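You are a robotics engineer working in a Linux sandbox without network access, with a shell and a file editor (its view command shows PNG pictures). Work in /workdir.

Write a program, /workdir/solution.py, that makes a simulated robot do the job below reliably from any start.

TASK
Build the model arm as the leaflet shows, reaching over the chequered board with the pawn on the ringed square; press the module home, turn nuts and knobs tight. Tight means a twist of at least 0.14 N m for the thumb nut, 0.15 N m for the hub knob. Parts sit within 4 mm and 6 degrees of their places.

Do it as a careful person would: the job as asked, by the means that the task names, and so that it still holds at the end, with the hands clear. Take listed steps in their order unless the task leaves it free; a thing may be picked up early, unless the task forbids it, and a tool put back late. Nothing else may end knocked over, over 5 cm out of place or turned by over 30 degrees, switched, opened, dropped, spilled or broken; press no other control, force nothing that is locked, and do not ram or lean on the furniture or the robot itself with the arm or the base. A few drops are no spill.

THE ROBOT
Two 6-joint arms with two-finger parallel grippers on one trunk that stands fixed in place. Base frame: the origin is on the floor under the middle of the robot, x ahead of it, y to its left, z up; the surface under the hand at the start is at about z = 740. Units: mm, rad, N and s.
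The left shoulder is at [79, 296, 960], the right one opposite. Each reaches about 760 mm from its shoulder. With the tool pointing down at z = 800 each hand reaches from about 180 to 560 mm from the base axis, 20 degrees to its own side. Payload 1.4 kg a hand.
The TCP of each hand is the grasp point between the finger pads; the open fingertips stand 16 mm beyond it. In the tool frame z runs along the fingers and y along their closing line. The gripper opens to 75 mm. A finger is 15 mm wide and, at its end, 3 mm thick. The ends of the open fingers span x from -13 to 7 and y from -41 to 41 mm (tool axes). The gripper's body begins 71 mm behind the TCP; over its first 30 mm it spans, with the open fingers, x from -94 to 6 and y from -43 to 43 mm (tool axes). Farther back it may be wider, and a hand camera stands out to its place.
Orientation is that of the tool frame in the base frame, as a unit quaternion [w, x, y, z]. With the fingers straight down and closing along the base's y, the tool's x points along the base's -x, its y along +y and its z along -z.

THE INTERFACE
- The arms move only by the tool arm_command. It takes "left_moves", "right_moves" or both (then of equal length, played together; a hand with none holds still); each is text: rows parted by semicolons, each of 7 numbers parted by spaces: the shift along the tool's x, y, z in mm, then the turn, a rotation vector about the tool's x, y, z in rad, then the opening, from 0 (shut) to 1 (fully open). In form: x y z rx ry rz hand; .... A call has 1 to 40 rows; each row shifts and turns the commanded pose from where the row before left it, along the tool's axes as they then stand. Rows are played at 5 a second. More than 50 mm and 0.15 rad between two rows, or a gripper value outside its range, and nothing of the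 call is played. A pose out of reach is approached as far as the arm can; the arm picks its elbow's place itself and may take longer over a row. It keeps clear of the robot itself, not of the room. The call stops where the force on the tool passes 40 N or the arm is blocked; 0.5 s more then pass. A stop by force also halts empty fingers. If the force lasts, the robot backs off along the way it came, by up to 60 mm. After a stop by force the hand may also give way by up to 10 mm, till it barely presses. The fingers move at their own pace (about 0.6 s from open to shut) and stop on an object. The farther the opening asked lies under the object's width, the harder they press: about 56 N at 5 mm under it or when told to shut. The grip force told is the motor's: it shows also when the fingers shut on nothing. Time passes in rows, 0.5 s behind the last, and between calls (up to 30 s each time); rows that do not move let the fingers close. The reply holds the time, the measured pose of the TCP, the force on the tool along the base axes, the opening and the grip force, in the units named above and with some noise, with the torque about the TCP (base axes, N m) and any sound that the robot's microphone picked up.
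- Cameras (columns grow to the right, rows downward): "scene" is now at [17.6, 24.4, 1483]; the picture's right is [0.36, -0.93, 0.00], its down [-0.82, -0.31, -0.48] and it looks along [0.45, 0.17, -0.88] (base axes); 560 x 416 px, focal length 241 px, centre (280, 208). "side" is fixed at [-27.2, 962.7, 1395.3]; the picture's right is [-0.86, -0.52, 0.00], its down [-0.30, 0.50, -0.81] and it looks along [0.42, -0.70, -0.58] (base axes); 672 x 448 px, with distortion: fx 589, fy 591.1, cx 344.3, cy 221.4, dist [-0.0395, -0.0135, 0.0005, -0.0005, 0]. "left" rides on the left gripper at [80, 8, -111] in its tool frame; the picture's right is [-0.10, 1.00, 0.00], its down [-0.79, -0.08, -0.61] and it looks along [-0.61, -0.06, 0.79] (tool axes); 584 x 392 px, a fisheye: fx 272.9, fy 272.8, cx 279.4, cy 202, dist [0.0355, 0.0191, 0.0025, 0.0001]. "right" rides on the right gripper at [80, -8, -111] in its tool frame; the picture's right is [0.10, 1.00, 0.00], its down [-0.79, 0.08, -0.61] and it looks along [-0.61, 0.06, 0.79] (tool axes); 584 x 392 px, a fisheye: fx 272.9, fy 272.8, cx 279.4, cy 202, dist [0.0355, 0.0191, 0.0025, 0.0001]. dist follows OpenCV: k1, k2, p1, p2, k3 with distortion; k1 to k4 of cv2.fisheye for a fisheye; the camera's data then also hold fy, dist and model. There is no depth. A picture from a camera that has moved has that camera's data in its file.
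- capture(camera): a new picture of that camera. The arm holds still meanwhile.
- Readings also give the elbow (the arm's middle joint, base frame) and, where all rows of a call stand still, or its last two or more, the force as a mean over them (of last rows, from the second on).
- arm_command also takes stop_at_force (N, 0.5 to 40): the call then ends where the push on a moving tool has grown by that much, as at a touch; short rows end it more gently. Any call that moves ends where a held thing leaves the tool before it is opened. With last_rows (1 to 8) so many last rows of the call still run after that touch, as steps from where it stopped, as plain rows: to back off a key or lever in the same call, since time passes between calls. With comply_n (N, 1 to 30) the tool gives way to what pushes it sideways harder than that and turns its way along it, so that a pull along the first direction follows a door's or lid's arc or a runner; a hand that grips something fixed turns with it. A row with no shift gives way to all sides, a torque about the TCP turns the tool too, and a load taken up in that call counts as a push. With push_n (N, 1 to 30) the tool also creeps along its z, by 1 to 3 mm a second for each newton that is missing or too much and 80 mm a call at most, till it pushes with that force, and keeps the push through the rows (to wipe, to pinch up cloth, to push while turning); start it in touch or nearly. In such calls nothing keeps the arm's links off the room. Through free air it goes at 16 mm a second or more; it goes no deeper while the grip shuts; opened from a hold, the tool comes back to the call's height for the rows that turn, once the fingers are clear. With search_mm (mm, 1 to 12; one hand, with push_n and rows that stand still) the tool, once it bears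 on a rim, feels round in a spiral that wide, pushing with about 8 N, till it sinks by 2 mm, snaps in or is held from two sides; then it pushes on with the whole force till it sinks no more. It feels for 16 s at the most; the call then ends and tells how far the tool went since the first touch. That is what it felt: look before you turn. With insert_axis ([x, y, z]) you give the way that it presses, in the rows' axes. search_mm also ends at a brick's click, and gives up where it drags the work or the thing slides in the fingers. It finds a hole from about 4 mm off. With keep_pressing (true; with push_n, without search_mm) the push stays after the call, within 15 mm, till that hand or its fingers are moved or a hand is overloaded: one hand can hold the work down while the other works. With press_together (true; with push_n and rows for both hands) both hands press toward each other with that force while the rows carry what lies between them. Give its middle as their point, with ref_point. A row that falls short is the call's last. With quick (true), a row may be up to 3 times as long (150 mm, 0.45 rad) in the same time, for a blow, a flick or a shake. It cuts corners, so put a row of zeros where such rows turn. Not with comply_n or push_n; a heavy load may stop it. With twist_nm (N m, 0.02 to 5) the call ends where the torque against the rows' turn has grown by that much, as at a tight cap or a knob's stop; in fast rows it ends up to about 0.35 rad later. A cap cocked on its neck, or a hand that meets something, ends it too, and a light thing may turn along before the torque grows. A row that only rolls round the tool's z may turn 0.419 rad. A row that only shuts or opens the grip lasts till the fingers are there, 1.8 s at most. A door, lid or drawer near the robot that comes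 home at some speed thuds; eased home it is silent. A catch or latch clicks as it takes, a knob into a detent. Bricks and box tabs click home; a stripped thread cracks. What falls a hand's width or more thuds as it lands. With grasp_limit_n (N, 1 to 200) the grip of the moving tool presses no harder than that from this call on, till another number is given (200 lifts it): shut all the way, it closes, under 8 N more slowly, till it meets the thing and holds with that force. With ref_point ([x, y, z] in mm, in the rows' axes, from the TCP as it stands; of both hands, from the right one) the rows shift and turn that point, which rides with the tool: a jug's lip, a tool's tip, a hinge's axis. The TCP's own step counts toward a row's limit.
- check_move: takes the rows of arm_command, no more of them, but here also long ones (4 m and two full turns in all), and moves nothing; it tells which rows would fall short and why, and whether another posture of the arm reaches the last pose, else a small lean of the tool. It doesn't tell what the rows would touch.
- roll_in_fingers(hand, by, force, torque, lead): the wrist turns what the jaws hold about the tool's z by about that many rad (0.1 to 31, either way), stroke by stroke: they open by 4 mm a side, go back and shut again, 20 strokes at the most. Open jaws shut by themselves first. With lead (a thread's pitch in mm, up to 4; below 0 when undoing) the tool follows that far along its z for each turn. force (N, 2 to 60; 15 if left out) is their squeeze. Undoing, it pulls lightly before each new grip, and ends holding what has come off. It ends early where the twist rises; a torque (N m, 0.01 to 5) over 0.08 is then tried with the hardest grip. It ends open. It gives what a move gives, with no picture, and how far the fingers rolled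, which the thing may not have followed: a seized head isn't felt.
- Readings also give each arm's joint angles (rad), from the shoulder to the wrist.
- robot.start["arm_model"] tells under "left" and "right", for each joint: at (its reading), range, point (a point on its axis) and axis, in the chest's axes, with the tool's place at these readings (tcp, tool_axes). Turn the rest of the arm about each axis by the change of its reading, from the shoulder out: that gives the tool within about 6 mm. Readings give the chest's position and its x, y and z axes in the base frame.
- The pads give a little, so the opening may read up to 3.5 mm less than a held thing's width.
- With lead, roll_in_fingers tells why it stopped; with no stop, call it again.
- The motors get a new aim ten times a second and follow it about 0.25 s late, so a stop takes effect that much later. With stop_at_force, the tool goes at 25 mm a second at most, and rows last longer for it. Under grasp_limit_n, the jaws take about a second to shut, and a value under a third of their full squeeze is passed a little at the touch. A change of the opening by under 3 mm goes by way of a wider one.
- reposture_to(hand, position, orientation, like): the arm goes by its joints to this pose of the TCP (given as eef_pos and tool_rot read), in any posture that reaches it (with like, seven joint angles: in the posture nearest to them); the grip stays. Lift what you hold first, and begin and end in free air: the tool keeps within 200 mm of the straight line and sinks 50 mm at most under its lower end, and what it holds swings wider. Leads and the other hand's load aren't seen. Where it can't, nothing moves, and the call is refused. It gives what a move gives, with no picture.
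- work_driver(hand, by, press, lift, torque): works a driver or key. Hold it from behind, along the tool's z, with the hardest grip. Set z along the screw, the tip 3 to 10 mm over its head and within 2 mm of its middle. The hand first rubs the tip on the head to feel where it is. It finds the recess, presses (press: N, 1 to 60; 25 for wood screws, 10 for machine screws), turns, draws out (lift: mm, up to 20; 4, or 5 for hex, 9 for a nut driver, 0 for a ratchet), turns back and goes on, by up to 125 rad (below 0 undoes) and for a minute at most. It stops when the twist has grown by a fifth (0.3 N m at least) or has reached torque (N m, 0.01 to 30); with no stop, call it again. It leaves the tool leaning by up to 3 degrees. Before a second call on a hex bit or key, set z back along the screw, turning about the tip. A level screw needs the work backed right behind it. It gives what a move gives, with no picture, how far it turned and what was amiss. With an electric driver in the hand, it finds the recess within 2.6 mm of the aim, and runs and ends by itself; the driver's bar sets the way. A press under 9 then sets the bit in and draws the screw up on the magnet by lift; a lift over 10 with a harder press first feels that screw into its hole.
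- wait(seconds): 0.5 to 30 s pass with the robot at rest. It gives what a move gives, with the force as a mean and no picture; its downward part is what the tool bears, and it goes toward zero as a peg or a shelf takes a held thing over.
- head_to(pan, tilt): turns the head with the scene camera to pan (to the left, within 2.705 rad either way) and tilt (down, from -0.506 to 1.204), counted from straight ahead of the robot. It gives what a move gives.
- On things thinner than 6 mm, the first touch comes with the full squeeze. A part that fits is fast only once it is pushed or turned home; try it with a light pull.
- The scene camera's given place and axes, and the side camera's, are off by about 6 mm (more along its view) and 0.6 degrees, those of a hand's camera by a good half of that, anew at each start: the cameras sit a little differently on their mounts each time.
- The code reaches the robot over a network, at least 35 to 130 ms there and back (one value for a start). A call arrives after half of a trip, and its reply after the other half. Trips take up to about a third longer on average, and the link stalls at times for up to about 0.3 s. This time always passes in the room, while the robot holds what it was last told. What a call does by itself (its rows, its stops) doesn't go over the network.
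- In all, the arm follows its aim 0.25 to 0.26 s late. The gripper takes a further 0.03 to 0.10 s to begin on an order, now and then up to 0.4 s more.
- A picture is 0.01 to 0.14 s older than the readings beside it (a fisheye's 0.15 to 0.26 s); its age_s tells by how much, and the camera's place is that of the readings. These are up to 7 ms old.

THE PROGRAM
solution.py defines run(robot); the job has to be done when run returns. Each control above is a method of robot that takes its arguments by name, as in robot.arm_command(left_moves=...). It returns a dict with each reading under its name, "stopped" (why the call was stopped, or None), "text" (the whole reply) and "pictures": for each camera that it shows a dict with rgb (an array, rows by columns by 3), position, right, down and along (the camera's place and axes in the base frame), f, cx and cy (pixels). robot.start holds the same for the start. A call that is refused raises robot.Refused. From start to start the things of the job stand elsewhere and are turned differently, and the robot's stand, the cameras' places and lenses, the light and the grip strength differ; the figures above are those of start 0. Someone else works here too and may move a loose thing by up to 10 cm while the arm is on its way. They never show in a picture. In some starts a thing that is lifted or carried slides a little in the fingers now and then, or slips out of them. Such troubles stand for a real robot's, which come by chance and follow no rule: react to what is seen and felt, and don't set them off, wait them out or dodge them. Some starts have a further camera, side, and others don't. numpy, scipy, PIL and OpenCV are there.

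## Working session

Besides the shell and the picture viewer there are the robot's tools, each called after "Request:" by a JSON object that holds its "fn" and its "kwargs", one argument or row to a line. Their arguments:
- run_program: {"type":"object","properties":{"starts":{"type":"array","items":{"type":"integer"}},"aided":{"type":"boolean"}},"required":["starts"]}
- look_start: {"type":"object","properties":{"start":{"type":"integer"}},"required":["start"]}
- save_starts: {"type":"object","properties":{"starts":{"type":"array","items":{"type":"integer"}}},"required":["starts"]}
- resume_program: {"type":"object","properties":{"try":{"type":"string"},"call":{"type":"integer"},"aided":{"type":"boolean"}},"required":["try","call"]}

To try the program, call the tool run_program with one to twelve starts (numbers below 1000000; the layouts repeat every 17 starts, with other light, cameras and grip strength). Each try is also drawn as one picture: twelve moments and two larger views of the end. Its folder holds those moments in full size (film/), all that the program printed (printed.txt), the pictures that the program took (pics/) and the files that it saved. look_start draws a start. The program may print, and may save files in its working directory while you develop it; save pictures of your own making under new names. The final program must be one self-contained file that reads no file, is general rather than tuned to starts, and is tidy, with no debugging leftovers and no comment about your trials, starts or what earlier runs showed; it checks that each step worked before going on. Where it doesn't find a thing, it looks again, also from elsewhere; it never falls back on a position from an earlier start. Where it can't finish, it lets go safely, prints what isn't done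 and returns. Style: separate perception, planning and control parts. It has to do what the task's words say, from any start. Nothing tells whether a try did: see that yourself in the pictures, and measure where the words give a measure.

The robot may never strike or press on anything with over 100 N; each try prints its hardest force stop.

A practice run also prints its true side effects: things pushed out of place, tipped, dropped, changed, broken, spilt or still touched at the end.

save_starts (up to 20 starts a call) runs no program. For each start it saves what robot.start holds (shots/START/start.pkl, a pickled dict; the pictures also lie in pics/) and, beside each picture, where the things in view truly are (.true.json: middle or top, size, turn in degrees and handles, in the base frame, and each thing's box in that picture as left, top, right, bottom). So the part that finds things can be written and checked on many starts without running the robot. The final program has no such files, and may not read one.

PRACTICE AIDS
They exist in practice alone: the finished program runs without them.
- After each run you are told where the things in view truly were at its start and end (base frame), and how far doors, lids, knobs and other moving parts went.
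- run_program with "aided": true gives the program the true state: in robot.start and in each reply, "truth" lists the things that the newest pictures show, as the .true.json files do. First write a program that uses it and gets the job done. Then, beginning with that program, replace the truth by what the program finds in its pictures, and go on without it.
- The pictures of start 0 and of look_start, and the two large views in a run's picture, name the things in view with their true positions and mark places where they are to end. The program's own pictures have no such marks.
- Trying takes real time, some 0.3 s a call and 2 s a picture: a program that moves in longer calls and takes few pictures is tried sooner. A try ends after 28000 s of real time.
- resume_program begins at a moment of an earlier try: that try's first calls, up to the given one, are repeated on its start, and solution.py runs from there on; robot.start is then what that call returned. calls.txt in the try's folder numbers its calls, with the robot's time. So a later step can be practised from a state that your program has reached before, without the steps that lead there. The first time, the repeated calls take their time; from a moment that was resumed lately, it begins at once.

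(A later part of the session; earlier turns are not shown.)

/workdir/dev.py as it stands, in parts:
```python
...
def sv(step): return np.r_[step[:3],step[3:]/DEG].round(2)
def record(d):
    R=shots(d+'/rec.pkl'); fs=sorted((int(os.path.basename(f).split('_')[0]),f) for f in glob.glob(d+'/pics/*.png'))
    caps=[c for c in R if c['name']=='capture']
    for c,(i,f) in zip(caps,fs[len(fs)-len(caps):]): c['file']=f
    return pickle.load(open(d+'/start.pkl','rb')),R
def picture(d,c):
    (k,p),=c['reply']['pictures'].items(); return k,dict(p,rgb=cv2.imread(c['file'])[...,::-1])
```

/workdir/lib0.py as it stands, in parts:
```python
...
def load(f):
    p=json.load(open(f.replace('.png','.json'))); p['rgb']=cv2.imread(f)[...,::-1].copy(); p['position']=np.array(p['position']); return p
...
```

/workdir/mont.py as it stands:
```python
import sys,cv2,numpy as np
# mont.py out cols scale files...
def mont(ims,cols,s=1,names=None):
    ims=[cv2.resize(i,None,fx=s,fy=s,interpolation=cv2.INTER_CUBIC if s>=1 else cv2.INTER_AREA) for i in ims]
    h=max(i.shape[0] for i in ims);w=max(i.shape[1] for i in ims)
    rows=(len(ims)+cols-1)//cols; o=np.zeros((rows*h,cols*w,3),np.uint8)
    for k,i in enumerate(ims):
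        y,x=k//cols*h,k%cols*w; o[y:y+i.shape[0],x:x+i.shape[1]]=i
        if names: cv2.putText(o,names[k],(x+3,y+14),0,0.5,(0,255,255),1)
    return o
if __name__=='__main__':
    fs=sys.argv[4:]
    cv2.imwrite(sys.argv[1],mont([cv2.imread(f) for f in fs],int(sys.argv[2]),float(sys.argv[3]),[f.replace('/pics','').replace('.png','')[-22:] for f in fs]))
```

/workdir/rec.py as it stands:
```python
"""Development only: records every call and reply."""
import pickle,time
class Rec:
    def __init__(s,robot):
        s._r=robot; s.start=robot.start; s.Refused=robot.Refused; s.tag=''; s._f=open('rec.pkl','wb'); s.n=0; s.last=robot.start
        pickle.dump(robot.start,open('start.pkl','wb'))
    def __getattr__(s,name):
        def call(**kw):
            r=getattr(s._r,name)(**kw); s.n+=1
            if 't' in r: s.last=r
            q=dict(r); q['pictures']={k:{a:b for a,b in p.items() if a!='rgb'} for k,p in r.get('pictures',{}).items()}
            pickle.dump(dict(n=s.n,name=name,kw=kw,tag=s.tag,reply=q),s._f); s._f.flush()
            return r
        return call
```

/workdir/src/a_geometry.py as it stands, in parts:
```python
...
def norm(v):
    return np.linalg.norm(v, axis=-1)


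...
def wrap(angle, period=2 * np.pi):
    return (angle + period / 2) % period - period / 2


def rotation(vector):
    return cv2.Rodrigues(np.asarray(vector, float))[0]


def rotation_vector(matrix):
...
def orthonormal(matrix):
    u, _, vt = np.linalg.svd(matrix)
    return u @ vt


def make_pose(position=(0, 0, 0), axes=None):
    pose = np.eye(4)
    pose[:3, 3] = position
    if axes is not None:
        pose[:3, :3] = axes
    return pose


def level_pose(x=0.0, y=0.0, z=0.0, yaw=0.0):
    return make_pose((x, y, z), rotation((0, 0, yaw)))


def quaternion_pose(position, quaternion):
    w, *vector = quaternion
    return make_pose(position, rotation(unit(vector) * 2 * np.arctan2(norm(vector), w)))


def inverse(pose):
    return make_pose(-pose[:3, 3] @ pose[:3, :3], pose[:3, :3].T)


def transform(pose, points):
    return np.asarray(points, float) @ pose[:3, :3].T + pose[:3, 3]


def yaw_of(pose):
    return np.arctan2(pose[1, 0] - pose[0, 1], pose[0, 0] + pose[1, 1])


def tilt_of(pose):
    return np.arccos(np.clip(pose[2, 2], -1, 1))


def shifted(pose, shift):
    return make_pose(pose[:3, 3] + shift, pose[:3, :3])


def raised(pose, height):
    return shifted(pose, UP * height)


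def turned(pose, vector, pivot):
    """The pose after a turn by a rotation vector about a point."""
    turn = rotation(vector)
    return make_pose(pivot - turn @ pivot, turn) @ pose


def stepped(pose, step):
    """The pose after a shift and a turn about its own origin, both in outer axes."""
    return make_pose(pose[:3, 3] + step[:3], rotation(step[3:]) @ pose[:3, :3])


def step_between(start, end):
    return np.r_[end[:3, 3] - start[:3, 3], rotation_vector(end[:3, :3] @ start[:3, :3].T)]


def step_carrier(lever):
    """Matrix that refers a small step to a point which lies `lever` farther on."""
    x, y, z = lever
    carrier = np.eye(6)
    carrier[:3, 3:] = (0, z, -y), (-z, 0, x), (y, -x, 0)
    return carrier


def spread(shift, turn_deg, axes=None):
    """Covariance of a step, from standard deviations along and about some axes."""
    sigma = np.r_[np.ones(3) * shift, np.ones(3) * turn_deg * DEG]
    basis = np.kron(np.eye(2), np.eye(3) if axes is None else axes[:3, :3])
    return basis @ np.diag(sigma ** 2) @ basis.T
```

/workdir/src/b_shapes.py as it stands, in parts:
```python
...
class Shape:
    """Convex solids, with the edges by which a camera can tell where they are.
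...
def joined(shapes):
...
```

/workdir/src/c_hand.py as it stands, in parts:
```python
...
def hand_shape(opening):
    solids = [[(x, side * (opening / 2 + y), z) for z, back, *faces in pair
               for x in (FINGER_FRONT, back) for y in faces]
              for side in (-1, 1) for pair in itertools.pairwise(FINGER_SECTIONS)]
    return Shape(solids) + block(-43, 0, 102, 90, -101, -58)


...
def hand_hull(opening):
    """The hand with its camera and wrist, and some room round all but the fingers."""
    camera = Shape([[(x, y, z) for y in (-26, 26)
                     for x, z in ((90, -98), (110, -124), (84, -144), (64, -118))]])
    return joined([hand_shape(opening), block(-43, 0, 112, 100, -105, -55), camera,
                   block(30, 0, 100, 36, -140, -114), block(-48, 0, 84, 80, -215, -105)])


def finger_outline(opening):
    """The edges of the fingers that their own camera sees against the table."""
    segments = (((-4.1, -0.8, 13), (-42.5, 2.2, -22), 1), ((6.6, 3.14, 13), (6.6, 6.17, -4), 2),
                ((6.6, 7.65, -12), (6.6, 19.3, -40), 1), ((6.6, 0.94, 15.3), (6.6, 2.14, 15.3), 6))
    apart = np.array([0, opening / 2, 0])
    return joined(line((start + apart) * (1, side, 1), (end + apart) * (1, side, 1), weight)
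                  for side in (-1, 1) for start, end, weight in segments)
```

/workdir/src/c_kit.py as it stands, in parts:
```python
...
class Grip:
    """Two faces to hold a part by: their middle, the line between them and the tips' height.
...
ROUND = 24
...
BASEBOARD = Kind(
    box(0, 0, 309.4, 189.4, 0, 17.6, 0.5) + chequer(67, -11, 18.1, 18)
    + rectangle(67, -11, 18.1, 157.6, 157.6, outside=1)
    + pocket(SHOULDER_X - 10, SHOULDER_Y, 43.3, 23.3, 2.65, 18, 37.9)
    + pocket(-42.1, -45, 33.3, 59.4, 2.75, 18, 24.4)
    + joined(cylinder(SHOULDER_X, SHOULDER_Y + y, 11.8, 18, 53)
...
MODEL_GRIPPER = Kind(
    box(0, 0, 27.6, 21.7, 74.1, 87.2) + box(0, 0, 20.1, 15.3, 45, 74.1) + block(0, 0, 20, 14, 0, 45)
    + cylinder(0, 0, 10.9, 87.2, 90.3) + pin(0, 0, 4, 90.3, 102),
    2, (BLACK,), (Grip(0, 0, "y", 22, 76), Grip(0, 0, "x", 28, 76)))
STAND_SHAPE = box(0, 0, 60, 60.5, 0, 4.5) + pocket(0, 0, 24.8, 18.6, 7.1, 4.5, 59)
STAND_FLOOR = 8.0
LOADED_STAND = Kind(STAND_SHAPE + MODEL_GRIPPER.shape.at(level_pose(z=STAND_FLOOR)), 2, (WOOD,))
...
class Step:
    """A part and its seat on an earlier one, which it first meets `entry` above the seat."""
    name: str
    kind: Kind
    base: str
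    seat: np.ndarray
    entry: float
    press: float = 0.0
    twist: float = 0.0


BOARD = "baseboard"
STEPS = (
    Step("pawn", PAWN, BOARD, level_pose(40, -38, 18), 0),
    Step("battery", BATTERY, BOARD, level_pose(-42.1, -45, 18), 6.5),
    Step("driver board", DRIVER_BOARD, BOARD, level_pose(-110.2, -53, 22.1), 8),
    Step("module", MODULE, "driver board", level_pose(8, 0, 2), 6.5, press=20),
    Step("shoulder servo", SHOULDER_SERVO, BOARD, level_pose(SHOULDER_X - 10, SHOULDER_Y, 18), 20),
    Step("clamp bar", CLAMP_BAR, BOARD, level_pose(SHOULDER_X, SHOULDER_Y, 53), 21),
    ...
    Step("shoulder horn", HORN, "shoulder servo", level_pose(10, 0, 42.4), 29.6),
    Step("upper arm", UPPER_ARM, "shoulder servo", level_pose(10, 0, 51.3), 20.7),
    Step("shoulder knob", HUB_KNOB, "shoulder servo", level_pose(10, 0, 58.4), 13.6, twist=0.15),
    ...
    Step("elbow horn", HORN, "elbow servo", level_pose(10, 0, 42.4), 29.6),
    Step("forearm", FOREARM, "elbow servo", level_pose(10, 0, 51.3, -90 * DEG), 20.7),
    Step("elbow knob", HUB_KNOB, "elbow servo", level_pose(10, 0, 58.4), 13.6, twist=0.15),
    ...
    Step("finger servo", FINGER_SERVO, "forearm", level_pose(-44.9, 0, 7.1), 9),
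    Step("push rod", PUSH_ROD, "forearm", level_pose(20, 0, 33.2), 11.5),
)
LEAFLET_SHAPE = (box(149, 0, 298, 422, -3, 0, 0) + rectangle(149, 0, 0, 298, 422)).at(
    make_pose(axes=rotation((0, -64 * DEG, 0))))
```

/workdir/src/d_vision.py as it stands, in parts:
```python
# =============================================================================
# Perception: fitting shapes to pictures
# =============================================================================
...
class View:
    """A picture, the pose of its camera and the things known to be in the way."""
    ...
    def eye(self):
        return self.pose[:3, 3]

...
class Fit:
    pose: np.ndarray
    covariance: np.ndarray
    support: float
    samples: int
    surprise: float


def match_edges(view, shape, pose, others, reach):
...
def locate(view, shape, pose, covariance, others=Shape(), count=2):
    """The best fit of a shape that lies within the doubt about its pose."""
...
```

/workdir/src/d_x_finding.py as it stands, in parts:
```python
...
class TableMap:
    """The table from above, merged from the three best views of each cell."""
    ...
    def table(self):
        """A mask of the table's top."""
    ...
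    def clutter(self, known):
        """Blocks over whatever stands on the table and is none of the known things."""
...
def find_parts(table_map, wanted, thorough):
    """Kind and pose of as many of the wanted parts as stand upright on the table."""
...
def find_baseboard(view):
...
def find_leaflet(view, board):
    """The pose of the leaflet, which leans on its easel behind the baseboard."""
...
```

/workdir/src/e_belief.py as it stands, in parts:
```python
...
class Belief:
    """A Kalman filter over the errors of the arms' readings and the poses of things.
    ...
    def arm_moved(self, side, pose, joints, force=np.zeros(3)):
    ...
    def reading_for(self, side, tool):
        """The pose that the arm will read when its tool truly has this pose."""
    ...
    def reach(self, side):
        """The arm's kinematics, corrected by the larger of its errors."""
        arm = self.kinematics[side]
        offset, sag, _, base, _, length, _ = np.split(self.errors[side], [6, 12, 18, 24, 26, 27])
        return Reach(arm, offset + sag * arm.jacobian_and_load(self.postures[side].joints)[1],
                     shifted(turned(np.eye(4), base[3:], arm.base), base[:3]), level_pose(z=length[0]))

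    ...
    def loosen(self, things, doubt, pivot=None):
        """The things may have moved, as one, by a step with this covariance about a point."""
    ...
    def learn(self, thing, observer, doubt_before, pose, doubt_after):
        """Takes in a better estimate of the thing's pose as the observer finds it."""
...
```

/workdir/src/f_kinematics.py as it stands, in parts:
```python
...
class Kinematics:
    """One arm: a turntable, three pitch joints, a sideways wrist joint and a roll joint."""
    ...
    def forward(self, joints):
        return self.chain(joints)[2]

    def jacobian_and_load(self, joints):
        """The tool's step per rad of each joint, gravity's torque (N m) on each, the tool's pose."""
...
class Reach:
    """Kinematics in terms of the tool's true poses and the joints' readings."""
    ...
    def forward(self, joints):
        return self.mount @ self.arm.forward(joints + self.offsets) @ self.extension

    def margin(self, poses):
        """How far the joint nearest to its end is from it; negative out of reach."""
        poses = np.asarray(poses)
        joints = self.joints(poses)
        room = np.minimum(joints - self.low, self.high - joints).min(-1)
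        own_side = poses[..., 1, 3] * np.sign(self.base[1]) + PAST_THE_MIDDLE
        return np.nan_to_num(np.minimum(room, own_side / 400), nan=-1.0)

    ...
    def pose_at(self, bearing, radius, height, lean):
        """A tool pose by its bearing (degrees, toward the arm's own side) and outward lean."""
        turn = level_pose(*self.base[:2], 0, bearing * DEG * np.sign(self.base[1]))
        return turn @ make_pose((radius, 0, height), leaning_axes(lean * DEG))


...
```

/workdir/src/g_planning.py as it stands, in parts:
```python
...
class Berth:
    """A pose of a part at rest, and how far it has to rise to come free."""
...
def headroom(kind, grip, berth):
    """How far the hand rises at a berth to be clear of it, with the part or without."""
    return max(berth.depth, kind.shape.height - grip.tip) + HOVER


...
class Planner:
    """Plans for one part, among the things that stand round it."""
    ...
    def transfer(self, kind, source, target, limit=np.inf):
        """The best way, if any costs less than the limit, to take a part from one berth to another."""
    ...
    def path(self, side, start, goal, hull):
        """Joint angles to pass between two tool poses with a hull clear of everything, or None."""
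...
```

```bash
cd /workdir; cat > src/e_world.py <<'E'
# =============================================================================
# Perception: keeping track of the things
# =============================================================================

STAND = "stand"
CAMERAS = {side: f"{side} camera" for side in SIDES}
GOOD_SUPPORT = 0.5


def on_table(shift, turn_deg):
    """Covariance of a step that keeps a thing flat on what it stands on."""
    return spread([shift, shift, 0.05], [0.03, 0.03, turn_deg])


def model_doubt(shape, pose, eye):
    """How far a fit may be off because the shape's sizes are not exact."""
    ray = transform(pose, shape.middle) - eye
    doubt = spread(0.15, 0.03 + 10 / shape.radius ** 1.15)
    doubt[:3, :3] += np.outer(ray, ray) * (0.12 / shape.radius) ** 2
    return doubt


class World:
    """The things on the table, with the belief about where they are."""

    def __init__(self, belief):
        self.belief = belief
        self.shapes = {}
        self.mounted = [BOARD]
        self.scenery = Shape()
        self.table = np.zeros(MAP_SIZE, np.uint8)

    def add(self, thing, shape, pose, doubt, moves_with=None):
        self.shapes[thing] = shape
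        self.belief.put(thing, pose, doubt, moves_with)

    def all_but(self, *things):
        return joined([self.scenery] + [shape.at(self.belief.pose(thing))
                                        for thing, shape in self.shapes.items() if thing not in things])

    def mount_camera(self, side, picture, opening):
        """Works out how a hand's camera sits, from where it shows the fingers."""
        view, tool = View(picture), self.belief.postures[side].pose
        fit = locate(view, finger_outline(opening), tool, spread([2.5, 2.5, 4], 0.35, view.pose), count=4)
        seen = fit.support > GOOD_SUPPORT
        mount = inverse(fit.pose if seen else tool) @ view.pose
        tool = self.belief.tool(side)
        self.belief.put(CAMERAS[side], tool @ mount, spread(0.01, 0.01), side, side)
        self.belief.loosen([CAMERAS[side]], spread(0.5 if seen else 3, 0.3), tool[:3, 3])
        log('mount', side, fit.support)  #DEV
        return seen

    def aim(self, view, side, opening, posture=None):
        """Gives a hand's view the pose that it is now believed to have been taken from."""
        tool = self.belief.tool(side, posture)
        view.pose = tool @ self.belief.poses[CAMERAS[side]]
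        view.hand = hand_shape(opening).at(tool)
        return view

    def observe(self, view, side, thing, upset=None):
        """Corrects the belief about a thing, if the view shows it; returns the fit.

        `upset` is the covariance of a step that the thing may or may not have made.
        """
        belief, camera, shape = self.belief, CAMERAS[side], self.shapes[thing]
        pose, others = belief.pose(thing), self.all_but(thing)
        doubt = belief.doubt(thing, camera) + model_doubt(shape, pose, view.eye)
        fit = locate(view, shape, pose, doubt, others, 3)
        enough = 25 if thing != BOARD else 800 if np.trace(doubt[:3, :3]) > 30 else 150
        far = locate(view, shape, pose, doubt + upset, others, 4) if upset is not None else fit
        log('  see', thing, '%.2f/%.2f n%d s%.0f' % (fit.support, far.support, fit.samples, fit.surprise), sv(step_between(pose, fit.pose)), sv(step_between(pose, far.pose)) if upset is not None else '')  #DEV
        if far.samples >= enough and far.support > max(fit.support + 0.06, GOOD_SUPPORT) or (
                upset is not None and fit.surprise > 25 and far.support > GOOD_SUPPORT):
            belief.loosen(self.mounted if thing == BOARD else [thing], upset)
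            fit, doubt = far, doubt + upset
            log('  UPSET', thing)  #DEV
        fit.good = fit.samples >= enough and fit.support > (0.6 if thing == BOARD else GOOD_SUPPORT)
        note_fit(view, thing, fit)  #DEV
        if fit.good:
            belief.learn(thing, camera, doubt, fit.pose, fit.covariance)
        return fit

    def seat(self, step):
        """The pose that a step's part is to have."""
        seat = self.belief.pose(step.base) @ step.seat
        if step.pins:
            first, second = (transform(self.belief.pose(thing), UP * self.shapes[thing].height)
                             for thing in step.pins)
            seat = level_pose(*(first + second)[:2] / 2, seat[2, 3], np.arctan2(*(second - first)[1::-1]))
        return seat

    def misfit(self, step):
        """How far a part is from its seat: sideways, upward, in tilt and in turn."""
        offset = inverse(self.seat(step)) @ self.belief.pose(step.name)
        turn = wrap(yaw_of(offset), 2 * np.pi / step.kind.turns) * (step.kind.turns != ROUND)
        return np.array([norm(offset[:2, 3]), offset[2, 3], tilt_of(offset), abs(turn)])
E
cat > src/h_arms.py <<'E'
# =============================================================================
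# Control: moving the arms
# =============================================================================

ROW_SHIFT, ROW_TURN, CALL_ROWS = 46.0, 0.145, 40
JOINT_STIFFNESS = np.array([80, 80, 80, 10, 10, 10.0])  # N m per rad


class Setback(Exception):
    """Something has not gone as planned; the step can be taken up again."""


def eased(count):
    """Shares of a way for rows that start and end gently."""
    weights = np.r_[0.5, np.ones(max(count - 1, 0)), 0.5, 0.2]
    return np.cumsum(weights) / weights.sum()


def rows_between(start, end, shift=ROW_SHIFT, turn=ROW_TURN):
    step = step_between(start, end)
    return int(max(norm(step[:3]) / shift, norm(step[3:]) / turn)) + 1


def straight(start, end, shares):
    return [stepped(start, step_between(start, end) * share) for share in shares]


class Arms:
    """Sends rows to the robot and keeps the belief abreast of its readings."""

    def __init__(self, robot):
        start = robot.start
        chest = make_pose(start["chest position"], orthonormal(np.transpose(start["chest axes"])))
        self.robot, self.reply = robot, start
        self.kinematics = {side: Kinematics(start["arm_model"][side], chest) for side in SIDES}
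        self.belief = Belief(self.kinematics)
        self.commands = {side: self.reading(side) for side in SIDES}
        self.openings = {side: min(self.width(side), FULL_OPENING) for side in SIDES}
        self._take(start)

    def joints(self, side):
        return np.array(self.reply[f"{side}_joint angles"])[MOVING_JOINTS]

    def reading(self, side):
        return make_pose(self.reply[f"{side}_eef_pos"],
                         self.kinematics[side].forward(self.joints(side))[:3, :3])

    def width(self, side):
        return self.reply[f"{side}_gripper_width"]

    def _take(self, reply):
        self.reply = reply
        for side in SIDES:
            reading = self.reading(side)
            pressing = reading[2, 3] - self.commands[side][2, 3] > 4
            self.belief.arm_moved(side, reading, self.joints(side),
                                  UP * reply[f"{side}_force"][2] * pressing)

    def play(self, paths, **options):
        """Commands each given hand through its poses, which are meant as readings."""
        sides, last, poses = list(paths), [self.commands[side] for side in paths], []
        for goals in zip(*paths.values()):
            count = max(map(rows_between, last, goals))
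            poses += zip(*(straight(a, b, np.arange(1, count + 1) / count) for a, b in zip(last, goals)))
            last = goals
        for first in range(0, len(poses), CALL_ROWS):
            self._call(dict(zip(sides, zip(*poses[first:first + CALL_ROWS]))), options)

    def _call(self, paths, options):
        moves = {}
        for side, poses in paths.items():
            steps = [inverse(a) @ b for a, b in zip((self.commands[side], *poses), poses)]
            rows = [np.r_[step[:3, 3], rotation_vector(step), self.openings[side] / FULL_OPENING]
                    for step in steps]
            moves[f"{side}_moves"] = "; ".join(" ".join(f"{value:.5f}" for value in row) for row in rows)
        reply = self.robot.arm_command(**moves, **options)
        self.commands.update({side: make_pose(poses[-1][:3, 3], orthonormal(poses[-1][:3, :3]))
                              for side, poses in paths.items()})
        self._take(reply)
        trouble = reply["stopped"] or "approached as far as" in reply["text"] and "a pose was out of reach"
        if trouble:
            self.commands.update({side: self.reading(side) for side in paths})
            raise Setback(trouble)

    def sweep(self, goals):
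        """Takes hands to readings by turning their joints evenly."""
        ways = {side: (self.kinematics[side], self.joints(side), self.kinematics[side].joints(goal))
                for side, goal in goals.items()}
        shares = eased(max(self._rows_for(*way) for way in ways.values()))
        self.play({side: [arm.forward(first + (last - first) * share) for share in (*shares, 1, 1)]
                   for side, (arm, first, last) in ways.items()})

    @staticmethod
    def _rows_for(arm, first, last):
        poses = [arm.forward(joints) for joints in np.linspace(first, last, 5)]
        return max(rows_between(a, b, ROW_SHIFT / 4.6, ROW_TURN / 4.1) for a, b in itertools.pairwise(poses))

    def follow(self, side, corners, goal):
        """Passes through rows of joint angles, and ends with the tool truly at the goal."""
        arm, poses = self.kinematics[side], []
        for first, last in itertools.pairwise(corners):
            poses += [arm.forward(first + (last - first) * share)
                      for share in eased(self._rows_for(arm, first, last))]
        end = self.belief.reading_for(side, goal)
        rest = step_between(poses[-1], end)
        self.play({side: [stepped(pose, rest * (i + 1) / len(poses)) for i, pose in enumerate(poses)]
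                   + [end]})
        drift = step_between(self.commands[side], self.reading(side))
        log('  follow drift', sv(drift))  #DEV
        self.commands[side] = stepped(self.commands[side], 0.3 * drift)

    def command_for(self, side, tool):
        """The command that makes the step from the tool's true pose to another."""
        return stepped(self.commands[side],
                       step_between(self.reading(side), self.belief.reading_for(side, tool)))

    def move(self, side, tool, pace=15.0, rest=0):
        """Takes the tool straight to a true pose at `pace` mm a row, then rests for some rows."""
        start, end = self.commands[side], self.command_for(side, tool)
        count = rows_between(start, end, pace, 0.1)
        self.play({side: straight(start, end, eased(count) if count > 2 else (0.5, 1)) + [end] * rest})

    def set_opening(self, side, opening, **options):
        self.openings[side] = opening
        self.play({side: [self.commands[side]]}, **options)

    def relax(self, side):
        """Brings the command back to where the tool is, so that it barely presses."""
        start, end = self.commands[side], raised(self.reading(side), -1)
        self.play({side: straight(start, end, eased(rows_between(start, end, 12))[1:])})

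    def loaded(self, side, force, point, twist=0.0):
        """The command under which a tool that cannot move presses down at a point, and twists."""
        arm, joints = self.kinematics[side], self.joints(side)
        lever = (point - self.belief.tool(side)[:3, 3]) / 1000
        wrench = np.r_[-UP * force / 1000, np.cross(lever, -UP * force) + UP * twist]
        return arm.forward(joints + arm.jacobian_and_load(joints)[0].T @ wrench / JOINT_STIFFNESS)
E
cat > src/i_builder.py <<'E'
# =============================================================================
# Control: the job
# =============================================================================

# Poses of a hand as bearing (degrees, outward), radius, height and lean (degrees).
PARKED = (35, 290, 935, -8)
INNER_LOOKOUTS = ((-38, 420, 930, 8), (-35, 520, 930, 22), (-45, 290, 930, -8))
OUTER_LOOKOUTS = ((-5, 290, 930, -8), (-5, 420, 930, 8), (-10, 520, 930, 22), (25, 520, 930, 22),
                  (30, 420, 930, 8), PARKED)
STAND_DEPTH = 51.0
ATTEMPTS = 8
NUDGE = on_table(3, 1.5)


class Builder:
    def __init__(self, robot):
        self.robot = robot
        self.arms = Arms(robot)
        self.belief = self.arms.belief
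        self.world = World(self.belief)
        self.busy = None
        self.held = None

    # ----- looking

    def capture(self, camera):
        return self.robot.capture(camera=camera)["pictures"][camera]

    def look(self, side, *things, upsets=None):
        """Takes a picture with a hand, and fits the baseboard and these things to it."""
        upsets = {BOARD: NUDGE, **(upsets or {})}
        view, fits = View(self.capture(side)), {}
        for thing in dict.fromkeys((BOARD, *things)):
            self.world.aim(view, side, self.arms.width(side))
            fits[thing] = self.world.observe(view, side, thing, upsets.get(thing))
        return fits

    def lookout(self, side, place):
        return Reach(self.arms.kinematics[side], np.zeros(6), np.eye(4), np.eye(4)).pose_at(*place)

    def survey(self):
        """Finds the baseboard and the parts, and learns the arms' errors on the way."""
        arms, world = self.arms, self.world
        for side in SIDES:
            world.mount_camera(side, self.robot.start["pictures"][side], arms.width(side))
        arms.sweep({side: self.lookout(side, PARKED) for side in SIDES})
        self.robot.head_to(pan=0.1, tilt=0.95)
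        scene = View(self.capture("scene"))
        board = find_baseboard(scene)
        leaflet = find_leaflet(scene, board)
        world.add(BOARD, BASEBOARD.shape, board, on_table(8, 1.0))
        rounds = [((side,), place) for side in SIDES for place in (*INNER_LOOKOUTS, OUTER_LOOKOUTS[0])]
        taken = []
        for sides, place in rounds + [(SIDES, place) for place in OUTER_LOOKOUTS[1:]]:
            arms.sweep({side: self.lookout(side, place) for side in sides})
            for side in sides:
                taken.append((View(self.capture(side)), side, arms.width(side), self.belief.postures[side]))
                world.observe(world.aim(*taken[-1]), side, BOARD)
        views = [world.aim(*entry) for entry in taken]
        world.scenery = LEAFLET_SHAPE.at(self.belief.pose(BOARD) @ inverse(board) @ leaflet)
        missing = list(STEPS)
        for thorough in (False, True):
            if missing:
                table_map = TableMap(views, world.all_but())
                if not thorough:
                    first_map = table_map
                missing = self.enter(find_parts(table_map, [LOADED_STAND if step.kind is MODEL_GRIPPER else step.kind for step in missing], thorough), missing)
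        world.table = first_map.table
        world.scenery += first_map.clutter(world.all_but())
        log('missing', [step.name for step in missing])  #DEV

    def enter(self, found, steps):
        """Gives found parts to steps, the leftmost to the earliest; returns the steps left."""
        steps = list(steps)
        for kind, pose in sorted(found, key=lambda entry: -entry[1][1, 3]):
            doubt, base = on_table(4, 3 + 100 / kind.shape.radius * (kind.turns != ROUND)), None
            if kind is LOADED_STAND:
                self.world.add(STAND, STAND_SHAPE, pose, doubt)
                kind, pose, doubt, base = MODEL_GRIPPER, raised(pose, STAND_FLOOR), spread(0.5, [1, 1, 3]), STAND
            step = next(step for step in steps if step.kind is kind)
            steps.remove(step)
            self.world.add(step.name, kind.shape, pose, doubt, base)
        return steps

    # ----- moving about

    def planner(self, *without):
        return Planner({side: self.belief.reach(side) for side in SIDES}, self.world.all_but(*without))

    def travel(self, side, goal, opening=None):
        """Takes a hand, with what it holds, to a pose; the other hand makes way first."""
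        if self.busy not in (None, side):
            self.park()
        self.busy = side
        hull = hand_hull(round(max(self.arms.width(side), opening or 0)))
        if self.held:
            hull += self.world.shapes[self.held].at(self.belief.poses[self.held])
        corners = self.planner(self.held).path(side, self.belief.tool(side), goal, hull)
        if corners is None:
            raise Setback("no free way")
        if opening is not None:
            self.arms.openings[side] = opening
        self.arms.follow(side, corners, goal)

    def park(self):
        if self.busy:
            self.travel(self.busy, self.belief.reach(self.busy).pose_at(*PARKED))
            self.busy = None

    def carry(self, pose, **options):
        """Takes the held part straight to a pose."""
        self.arms.move(self.busy, pose @ inverse(self.belief.poses[self.held]), **options)

    # ----- picking up

    def berth(self, thing):
        pose = self.belief.pose(thing)
        in_stand = norm(pose[:2, 3] - self.belief.pose(STAND)[:2, 3]) < 8
        return Berth(pose, STAND_DEPTH * in_stand)

    def pick(self, step, transfer):
        arms, belief, thing, side, grip = self.arms, self.belief, step.name, transfer.side, transfer.grip
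        source = self.berth(thing)
        rise = headroom(step.kind, grip, source)
        self.travel(side, raised(source.pose @ transfer.approach, rise), transfer.pick_opening)
        if not self.look(side, *[STAND] * (source.depth > 0), thing, upsets={thing: on_table(8, 10)})[thing].good:
            raise Setback("the part is not where it was")
        goal = belief.pose(thing) @ transfer.approach
        if norm(goal[:2, 3] - belief.tool(side)[:2, 3]) > 3:
            arms.move(side, raised(goal, rise - 4))
        arms.move(side, raised(goal, 8))
        arms.move(side, raised(goal, 4))
        log('  pick near', sv(step_between(goal, belief.tool(side))))  #DEV
        arms.move(side, raised(goal, -4 if grip.tip < 3.5 else 0), pace=5)
        log('  pick down', sv(step_between(goal, belief.tool(side))), arms.reply[side + '_force'])  #DEV
        if belief.tool(side)[2, 3] > goal[2, 3] + 2:
            arms.move(side, raised(goal, -1), pace=5)
            log('  pick down', sv(step_between(goal, belief.tool(side))), arms.reply[side + '_force'])  #DEV
        arms.set_opening(side, 0, grasp_limit_n=200)
        log('  shut', arms.width(side), grip.width, arms.reply[side + '_grip_force'], sv(step_between(goal, belief.tool(side))))  #DEV
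        if not max(grip.width - 5, 1) < arms.width(side) < grip.width + 4:
            raise Setback("the fingers have missed the part")
        self.attach(step, transfer)
        arms.move(side, raised(belief.tool(side), source.depth + HOVER + 4), pace=10)

    def attach(self, step, transfer):
        """Notes that a part now rides in a hand, squared and centred by the jaws."""
        belief, thing, side, grip = self.belief, step.name, transfer.side, transfer.grip
        tool = belief.tool(side)
        pose = belief.pose(thing) @ transfer.approach @ inverse(transfer.grasp)
        middle = transform(pose, (grip.x, grip.y, grip.tip + 3))
        across = pose[:3, :3] @ transfer.grasp[:3, 1]
        flat = grip.across != "any" and step.kind.turns != ROUND
        twist = np.cross(across, tool[:3, 1])
        pose = turned(pose, twist if flat else twist * (1, 1, 0), middle)
        pose = shifted(pose, -tool[:3, 1] * ((middle - tool[:3, 3]) @ tool[:3, 1]))
        belief.put(thing, pose, spread(0.01, 0.01), side, side)
        axes = np.c_[np.cross(tool[:3, 1], UP), tool[:3, 1], UP]
        rough = 3 if grip.swing or grip.roll else 1
        belief.loosen([thing], rough ** 2 * spread([0.9, 0.3, 0.6], [0.7, 1.0, 0.7 if flat else 2], axes), middle)
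        self.held = thing

    # ----- putting in place

    def look_at_load(self, *things):
        side, thing = self.busy, self.held
        tool = self.belief.tool(side)
        lever = step_carrier(self.belief.pose(thing)[:3, 3] - transform(tool, (0, 0, 10)))
        slip = lever @ spread([3, 0.4, 3], [2, 8, 3], tool) @ lever.T
        if not self.look(side, *things, thing, upsets={thing: slip})[thing].good:
            log('  LOAD NOT SEEN')  #DEV

    def set_down(self, step, transfer):
        """Puts the held part on the table."""
        goal = transfer.target.pose
        self.travel(transfer.side, raised(goal, HOVER + 4) @ inverse(self.belief.poses[self.held]))
        self.look_at_load()
        self.carry(raised(goal, 4))
        self.carry(raised(goal, -5), pace=4)
        pose = self.belief.pose(step.name)
        log('  set down', sv(step_between(goal, pose)))  #DEV
        self.release(step, transfer, level_pose(*pose[:2, 3], TABLE_Z, yaw_of(pose)), on_table(1.5, 3), None)

    def release(self, step, transfer, pose, doubt, base):
        arms, side = self.arms, transfer.side
        arms.relax(side)
        self.belief.put(step.name, pose, doubt, base)
        self.held = None
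        arms.set_opening(side, transfer.release_opening)
        arms.move(side, raised(self.belief.tool(side), headroom(step.kind, transfer.grip, transfer.target)), rest=1)

    def insert(self, step, transfer):
        """Brings the held part over its seat and feels it in."""
        belief, world, side = self.belief, self.world, transfer.side
        pitch = 2 * np.pi / step.kind.turns
        turn = level_pose(yaw=pitch * round(yaw_of(inverse(world.seat(step)) @ transfer.target.pose) / pitch))
        self.travel(side, raised(world.seat(step) @ turn, step.entry + HOVER) @ inverse(belief.poses[self.held]))
        for attempt in range(5):
            self.look_at_load(*step.landmarks)
            seat = world.seat(step) @ turn
            self.line_up(seat, step.entry)
            if self.feel_in(step, seat):
                break
            self.arms.relax(side)
            self.carry(raised(belief.pose(self.held), seat[2, 3] + step.entry + HOVER - belief.pose(self.held)[2, 3]), pace=8, rest=1)
            belief.loosen([self.held], spread(0.3, 0.7))
        else:
            raise Setback("the part does not go in")
        if step.press:
            self.press(step, seat)
        self.release(step, transfer, world.seat(step), spread([0.6, 0.6, 0.5], [1, 1, 2.5]), step.base)

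    def offset_from(self, seat):
        return step_between(seat, self.belief.pose(self.held))

    def line_up(self, seat, entry):
        """Lowers the held part, correcting as it goes, till it is about to touch."""
        for height in (7, 4.5, 2.5, 1.5, 1, 0.5):
            self.carry(seat @ level_pose(z=entry + height))
            offset = self.offset_from(seat @ level_pose(z=entry))
            log('  line', sv(offset))  #DEV
            if offset[2] < 3.5 and norm(offset[:2]) < 0.6:
                break

    def feel_in(self, step, seat):
        """Lowers the held part under a light push, and wiggles it where it sticks."""
        arms, side = self.arms, self.busy
        aim = height = self.offset_from(seat)[2]
        wiggles = 0
        for _ in range(14):
            goal = max(-7, height - (9 if height > step.entry - 2 else 13))
            tool = self.belief.tool(side)
            arms.move(side, shifted(tool, seat[:3, 2] * (goal - aim)), pace=4)
            aim, before, height = goal, height, self.offset_from(seat)[2]
            log('  feel aim %.1f' % aim, sv(self.offset_from(seat)), arms.reply[side + '_force'])  #DEV
            if height > 1.8 and height - aim > 5.5:
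                if wiggles == 3:
                    break
                wiggles += 1
                self.wiggle(step.kind, 2 + 2 * wiggles)
                height = self.offset_from(seat)[2]
                log('  wiggled', sv(self.offset_from(seat)), arms.reply[side + '_force'])  #DEV
            if height < 1.8 and aim < -5:
                return True
        return bool(step.press) and height < step.entry - 1.5

    def wiggle(self, kind, radius):
        """Takes the command round in a widening spiral, turning to and fro, and back."""
        side = self.busy
        command = self.arms.commands[side]
        shares = np.arange(1, 19) / 18
        twist = min(0.5 * radius / kind.shape.radius, 8 * DEG) * (kind.turns != ROUND)
        steps = [share * np.array([radius * np.cos(angle), radius * np.sin(angle), 0,
                                   0, 0, twist * np.sin(1.7 * angle)])
                 for share, angle in zip(np.sqrt(shares), 5 * np.pi * shares)]
        self.arms.play({side: [stepped(command, step) for step in steps] + [command]})

    def press(self, step, seat):
        arms, side = self.arms, self.busy
        for force in (8, 15, 22, 30):
            arms.play({side: straight(arms.commands[side], arms.loaded(side, force, seat[:3, 3]), eased(3))})
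            log('  press', force, sv(self.offset_from(seat)), arms.reply[side + '_force'])  #DEV
            if "click" in arms.reply["text"]:
                break

    def screw(self, step):
        arms, belief = self.arms, self.belief
        grip = Grip(0, 0, "y", step.kind.grips[0].width, 4.5)
        side, first, angle = self.planner(step.name).stroke(grip, self.world.seat(step))
        log(' stroke', side, angle / DEG, np.arccos(-first[2, 2]) / DEG)  #DEV
        grasp = inverse(self.world.seat(step)) @ first
        self.travel(side, raised(first, 30), grip.width + 12)
        self.look(side, *step.landmarks, step.name, upsets={step.name: spread([0.5, 0.5, 6], 3)})
        seat = self.world.seat(step)
        log('  misfit', self.world.misfit(step))  #DEV
        arms.move(side, raised(seat @ grasp, 24))
        arms.move(side, seat @ grasp)
        poses = [belief.reading_for(side, seat @ level_pose(yaw=-share * angle) @ grasp)
                 for share in (0, *eased(int(angle / 0.14) + 1))]
        for stroke in range(int(60 / angle)):
            arms.set_opening(side, 0, grasp_limit_n=12)
            width = arms.width(side)
            arms.play({side: [raised(pose, -4 * (i + 1) / len(poses)) for i, pose in enumerate(poses[1:])]})
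            twist = arms.reply[side + '_torque'][2]
            log('  turned', stroke, width, arms.width(side), sv(step_between(seat @ level_pose(yaw=-angle) @ grasp, belief.tool(side))), arms.reply[side + '_force'], arms.reply[side + '_torque'])  #DEV
            if stroke % 2 == 0: self.look(side, step.name, upsets={step.name: spread([0.5, 0.5, 6], 3)}); log('  misfit', self.world.misfit(step))  #DEV
            if twist > 0.13:
                for k in range(3): arms.set_opening(side, 0); log('   hold', arms.reply[side + '_torque'])  #DEV
            arms.set_opening(side, grip.width + 12)
            if twist > 0.13:
                break
            arms.play({side: poses[-2::-1]})
        arms.move(side, raised(belief.tool(side), 30), rest=1)

    # ----- the steps

    def mount(self, step):
        world, thing = self.world, step.name
        for _ in range(3):
            route = self.planner(thing).route(step.kind, self.berth(thing), Berth(world.seat(step), step.entry), world.table)
            if not route:
                raise Setback("out of reach")
            log('==', thing, [(t.side, round(t.cost, 1), t.grip, round(np.arcsin(-t.grasp[2, 0]) / DEG)) for t in route])  #DEV
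            self.pick(step, route[0])
            if len(route) == 1:
                break
            self.set_down(step, route[0])
        self.insert(step, route[0])
        world.mounted.append(thing)
        self.look(self.busy, *step.landmarks, thing, upsets={thing: spread([2, 2, 6], [5, 5, 6])})
        log(' misfit', world.misfit(step) / (1, 1, DEG, DEG))  #DEV
        if step.twist:
            self.screw(step)
            self.look(self.busy, *step.landmarks, thing, upsets={thing: spread([2, 2, 6], [5, 5, 6])})
            log(' misfit', world.misfit(step) / (1, 1, DEG, DEG))  #DEV
E
python3 - <<'E'
s=open('src/d_vision.py').read()
s=s.replace("    surprise: float\n","    surprise: float\n    good: bool = False\n")
open('src/d_vision.py','w').write(s)
s=open('src/c_kit.py').read()
s=s.replace('''    twist: float = 0.0

''','''    twist: float = 0.0
    pins: tuple = ()

    @property
    def landmarks(self):
        """The parts that show where the seat is."""
        below = [step.base for step in STEPS if step.name == self.base]
        return *below, self.base, *self.pins

''')
s=s.replace('UPPER_ARM, "shoulder servo", level_pose(10, 0, 51.3)','UPPER_ARM, "shoulder horn", level_pose(0, 0, 8.9)').replace('FOREARM, "elbow servo", level_pose(10, 0, 51.3, -90 * DEG)','FOREARM, "elbow horn", level_pose(0, 0, 8.9, -90 * DEG)').replace('level_pose(20, 0, 33.2), 11.5)','level_pose(20, 0, 33.2), 11.5,\n         pins=("finger servo", "model gripper"))')
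open('src/c_kit.py','w').write(s)
s=open('dev.py').read()
s+='''
_LOG={}
def log(*a):
    if 'f' in _LOG:
        R=_LOG['R']; print('%d t%.0f'%(R.n,R.last['t']),*[np.round(x,2) if isinstance(x,float) else ('['+' '.join('%.1f'%y for y in x)+']') if isinstance(x,np.ndarray) and x.ndim==1 else x for x in a],file=_LOG['f'],flush=True)
def note_fit(view,thing,fit):
    if 'g' in _LOG: pickle.dump((_LOG['R'].n,thing,view.pose,fit.pose,fit.support,view.hand.solids),_LOG['g']); _LOG['g'].flush()
def start_log(robot):
    from rec import Rec
    R=Rec(robot); _LOG.update(R=R,f=open('log.txt','w'),g=open('fits.pkl','wb')); R.log=log; return R
'''
open('dev.py','w').write(s)
s=open('rec.py').read()
s=s.replace("            q=dict(r);","""            if name!='capture':
                x=[l for l in r['text'].split('\\n') if not l.startswith(('t:','left_','right_','left joints','right joints','chest','head pan'))]
                if x and 'log' in s.__dict__: s.log('  TEXT',' | '.join(x)[:400])
            q=dict(r);""")
open('rec.py','w').write(s)
E
cat > solution.py <<'E'
import sys; sys.path.insert(0,'/workdir')
from dev import *
import traceback
def run(robot):
    n=int(os.getcwd().split('start')[-1])
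    R=start_log(robot); b=Builder(R); b.survey()
    pickle.dump({k:b.belief.pose(k) for k in b.world.shapes}|{'scenery':b.world.scenery.solids,'table':b.world.table},open('world.pkl','wb'))
    for s in SIDES: log(s,b.belief.errors[s][:6]/DEG,b.belief.errors[s][18:21])
    steps=STEPS[:4] if n%2 else STEPS[4:7]
    for step in steps:
        try: b.mount(step)
        except Exception: log(traceback.format_exc()); print('failed',step.name); return
    b.park(); print('cpu',time.process_time())
E
cat > fake.py <<'E'
"""A kinematic stand-in that replays survey pictures, to catch coding slips."""
from dev import *
import dev
class Fake:
    Refused=RuntimeError
    def __init__(s,n):
        s.d='runs/006_start%d'%n; s.start,s.R=record(s.d); s.r=dict(s.start); s.K={k:Kinematics(s.start['arm_model'][k],make_pose(s.start['chest position'])) for k in SIDES}
        s.C={k:quaternion_pose(s.r[k+'_eef_pos'],s.r[k+'_tool_rot']) for k in SIDES}; s.w=0; s.pics=0; s.calls=0
    def head_to(s,**k): return s.r
    def capture(s,camera): s.pics+=1; return {'pictures':{camera:picture(s.d,s.R[2])[1] if camera=='scene' else s.start['pictures'][camera]}}
    def arm_command(s,**kw):
        r=dict(s.r,stopped=None,text='click',pictures={}); s.calls+=1
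        for k in SIDES:
            if k+'_moves' in kw:
                rows=[np.array(x.split(),float) for x in kw[k+'_moves'].split(';')]; assert len(rows)<=40
                for x in rows:
                    assert norm(x[:3])<=50 and norm(x[3:6])<=.15 and 0<=x[6]<=1; s.C[k]=s.C[k]@make_pose(x[:3],rotation(x[3:6])); q=s.K[k].joints(s.C[k])
                    if not ((q>s.K[k].limits[:,0]-[0,0,.11,0,0,0])&(q<s.K[k].limits[:,1])).all(): print('LIMIT',q)
                r[k+'_eef_pos']=s.C[k][:3,3]; r[k+'_joint angles']=np.insert(q,2,0); r[k+'_gripper_width']=max(x[6]*75,s.w); r[k+'_torque']=[0,0,.3]
        r['t']+=len(rows)*.2+.6; s.r=r; return r
if __name__=='__main__':
  for n in map(int,sys.argv[1:]):
    f=Fake(n); b=Builder(f); t0=time.time(); w=b.world
    for s in SIDES: w.mount_camera(s,f.start['pictures'][s],75)
    b.arms.sweep({s:b.lookout(s,PARKED) for s in SIDES})
    B,L,F,cl,w.table=pickle.load(open('v/found%d.pkl'%n,'rb')); w.add(BOARD,BASEBOARD.shape,B,on_table(1,1)); w.scenery=LEAFLET_SHAPE.at(L)+Shape(cl); b.enter([(getattr(dev,k),P) for k,P in F],STEPS)
    dev.locate=lambda v,s,p,c,*a,**k:Fit(p,c*.5,.9,1000,0); b.press=lambda *a:0
    for st in STEPS:
        try: b.mount(st)
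        except Setback as e: print(n,st.name,e); break
    print(n,'t',f.r['t'],f.pics,f.calls,'cpu',time.time()-t0); dev.locate=locate
E
python3 fake.py 0 1 2
```

```text
Traceback (most recent call last):
  File "/workdir/fake.py", line 29, in <module>
    try: b.mount(st)
         ~~~~~~~^^^^
  File "/workdir/src/i_builder.py", line 304, in mount
    self.pick(step, route[0])
    ~~~~~~~~~^^^^^^^^^^^^^^^^
  File "/workdir/src/i_builder.py", line 126, in pick
    if not self.look(side, *[STAND] * (source.depth > 0), thing, upsets={thing: on_table(8, 10)})[thing].good:
                            ~~~~~~~~^~~~~~~~~~~~~~~~~~~~
TypeError: can't multiply sequence by non-int of type 'numpy.bool'
```

```bash
cd /workdir; sed -i 's/return Berth(pose, STAND_DEPTH \* in_stand)/return Berth(pose, STAND_DEPTH if in_stand else 0.0)/' src/i_builder.py; python3 - <<'E'
s=open('fake.py').read()
s=s.replace("    for st in STEPS:","    def pick(step,t,p=b.pick): f.w=t.grip.width-1; p(step,t)\n    b.pick=pick\n    for st in STEPS:")
open('fake.py','w').write(s)
E
python3 fake.py 0 1 2 3 4 5 2>&1 | uniq | cut -c1-200 | head -40 > /tmp/a.txt & python3 fake.py 6 7 8 9 10 11 2>&1 | cut -c1-200 | head -40 > /tmp/b.txt; wait; cat /tmp/a.txt /tmp/b.txt
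```

```text
0 t 684.1999999999998 76 387 cpu 11.918957471847534
1 t 813.3999999999993 84 443 cpu 11.850985050201416
2 t 743.1999999999991 80 414 cpu 17.831257820129395
3 t 712.7999999999995 76 389 cpu 8.407764434814453
LIMIT [0.38 1.03 0.48 1.54 1.83 1.22]
4 t 688.3999999999996 76 386 cpu 9.055213451385498
5 push rod out of reach
5 t 631.6000000000001 73 371 cpu 16.303890466690063
6 t 703.1999999999999 76 389 cpu 10.934966087341309
7 t 704.8000000000003 76 390 cpu 10.177036046981812
8 t 687.3999999999995 76 388 cpu 7.9148268699646
9 t 637.0000000000001 74 372 cpu 15.138815879821777
LIMIT [0.48 1.21 0.43 1.54 1.85 1.71]
LIMIT [0.48 1.21 0.43 1.54 1.85 1.71]
10 t 633.0000000000002 72 362 cpu 13.460718393325806
11 t 742.3999999999996 80 415 cpu 12.295066118240356
```

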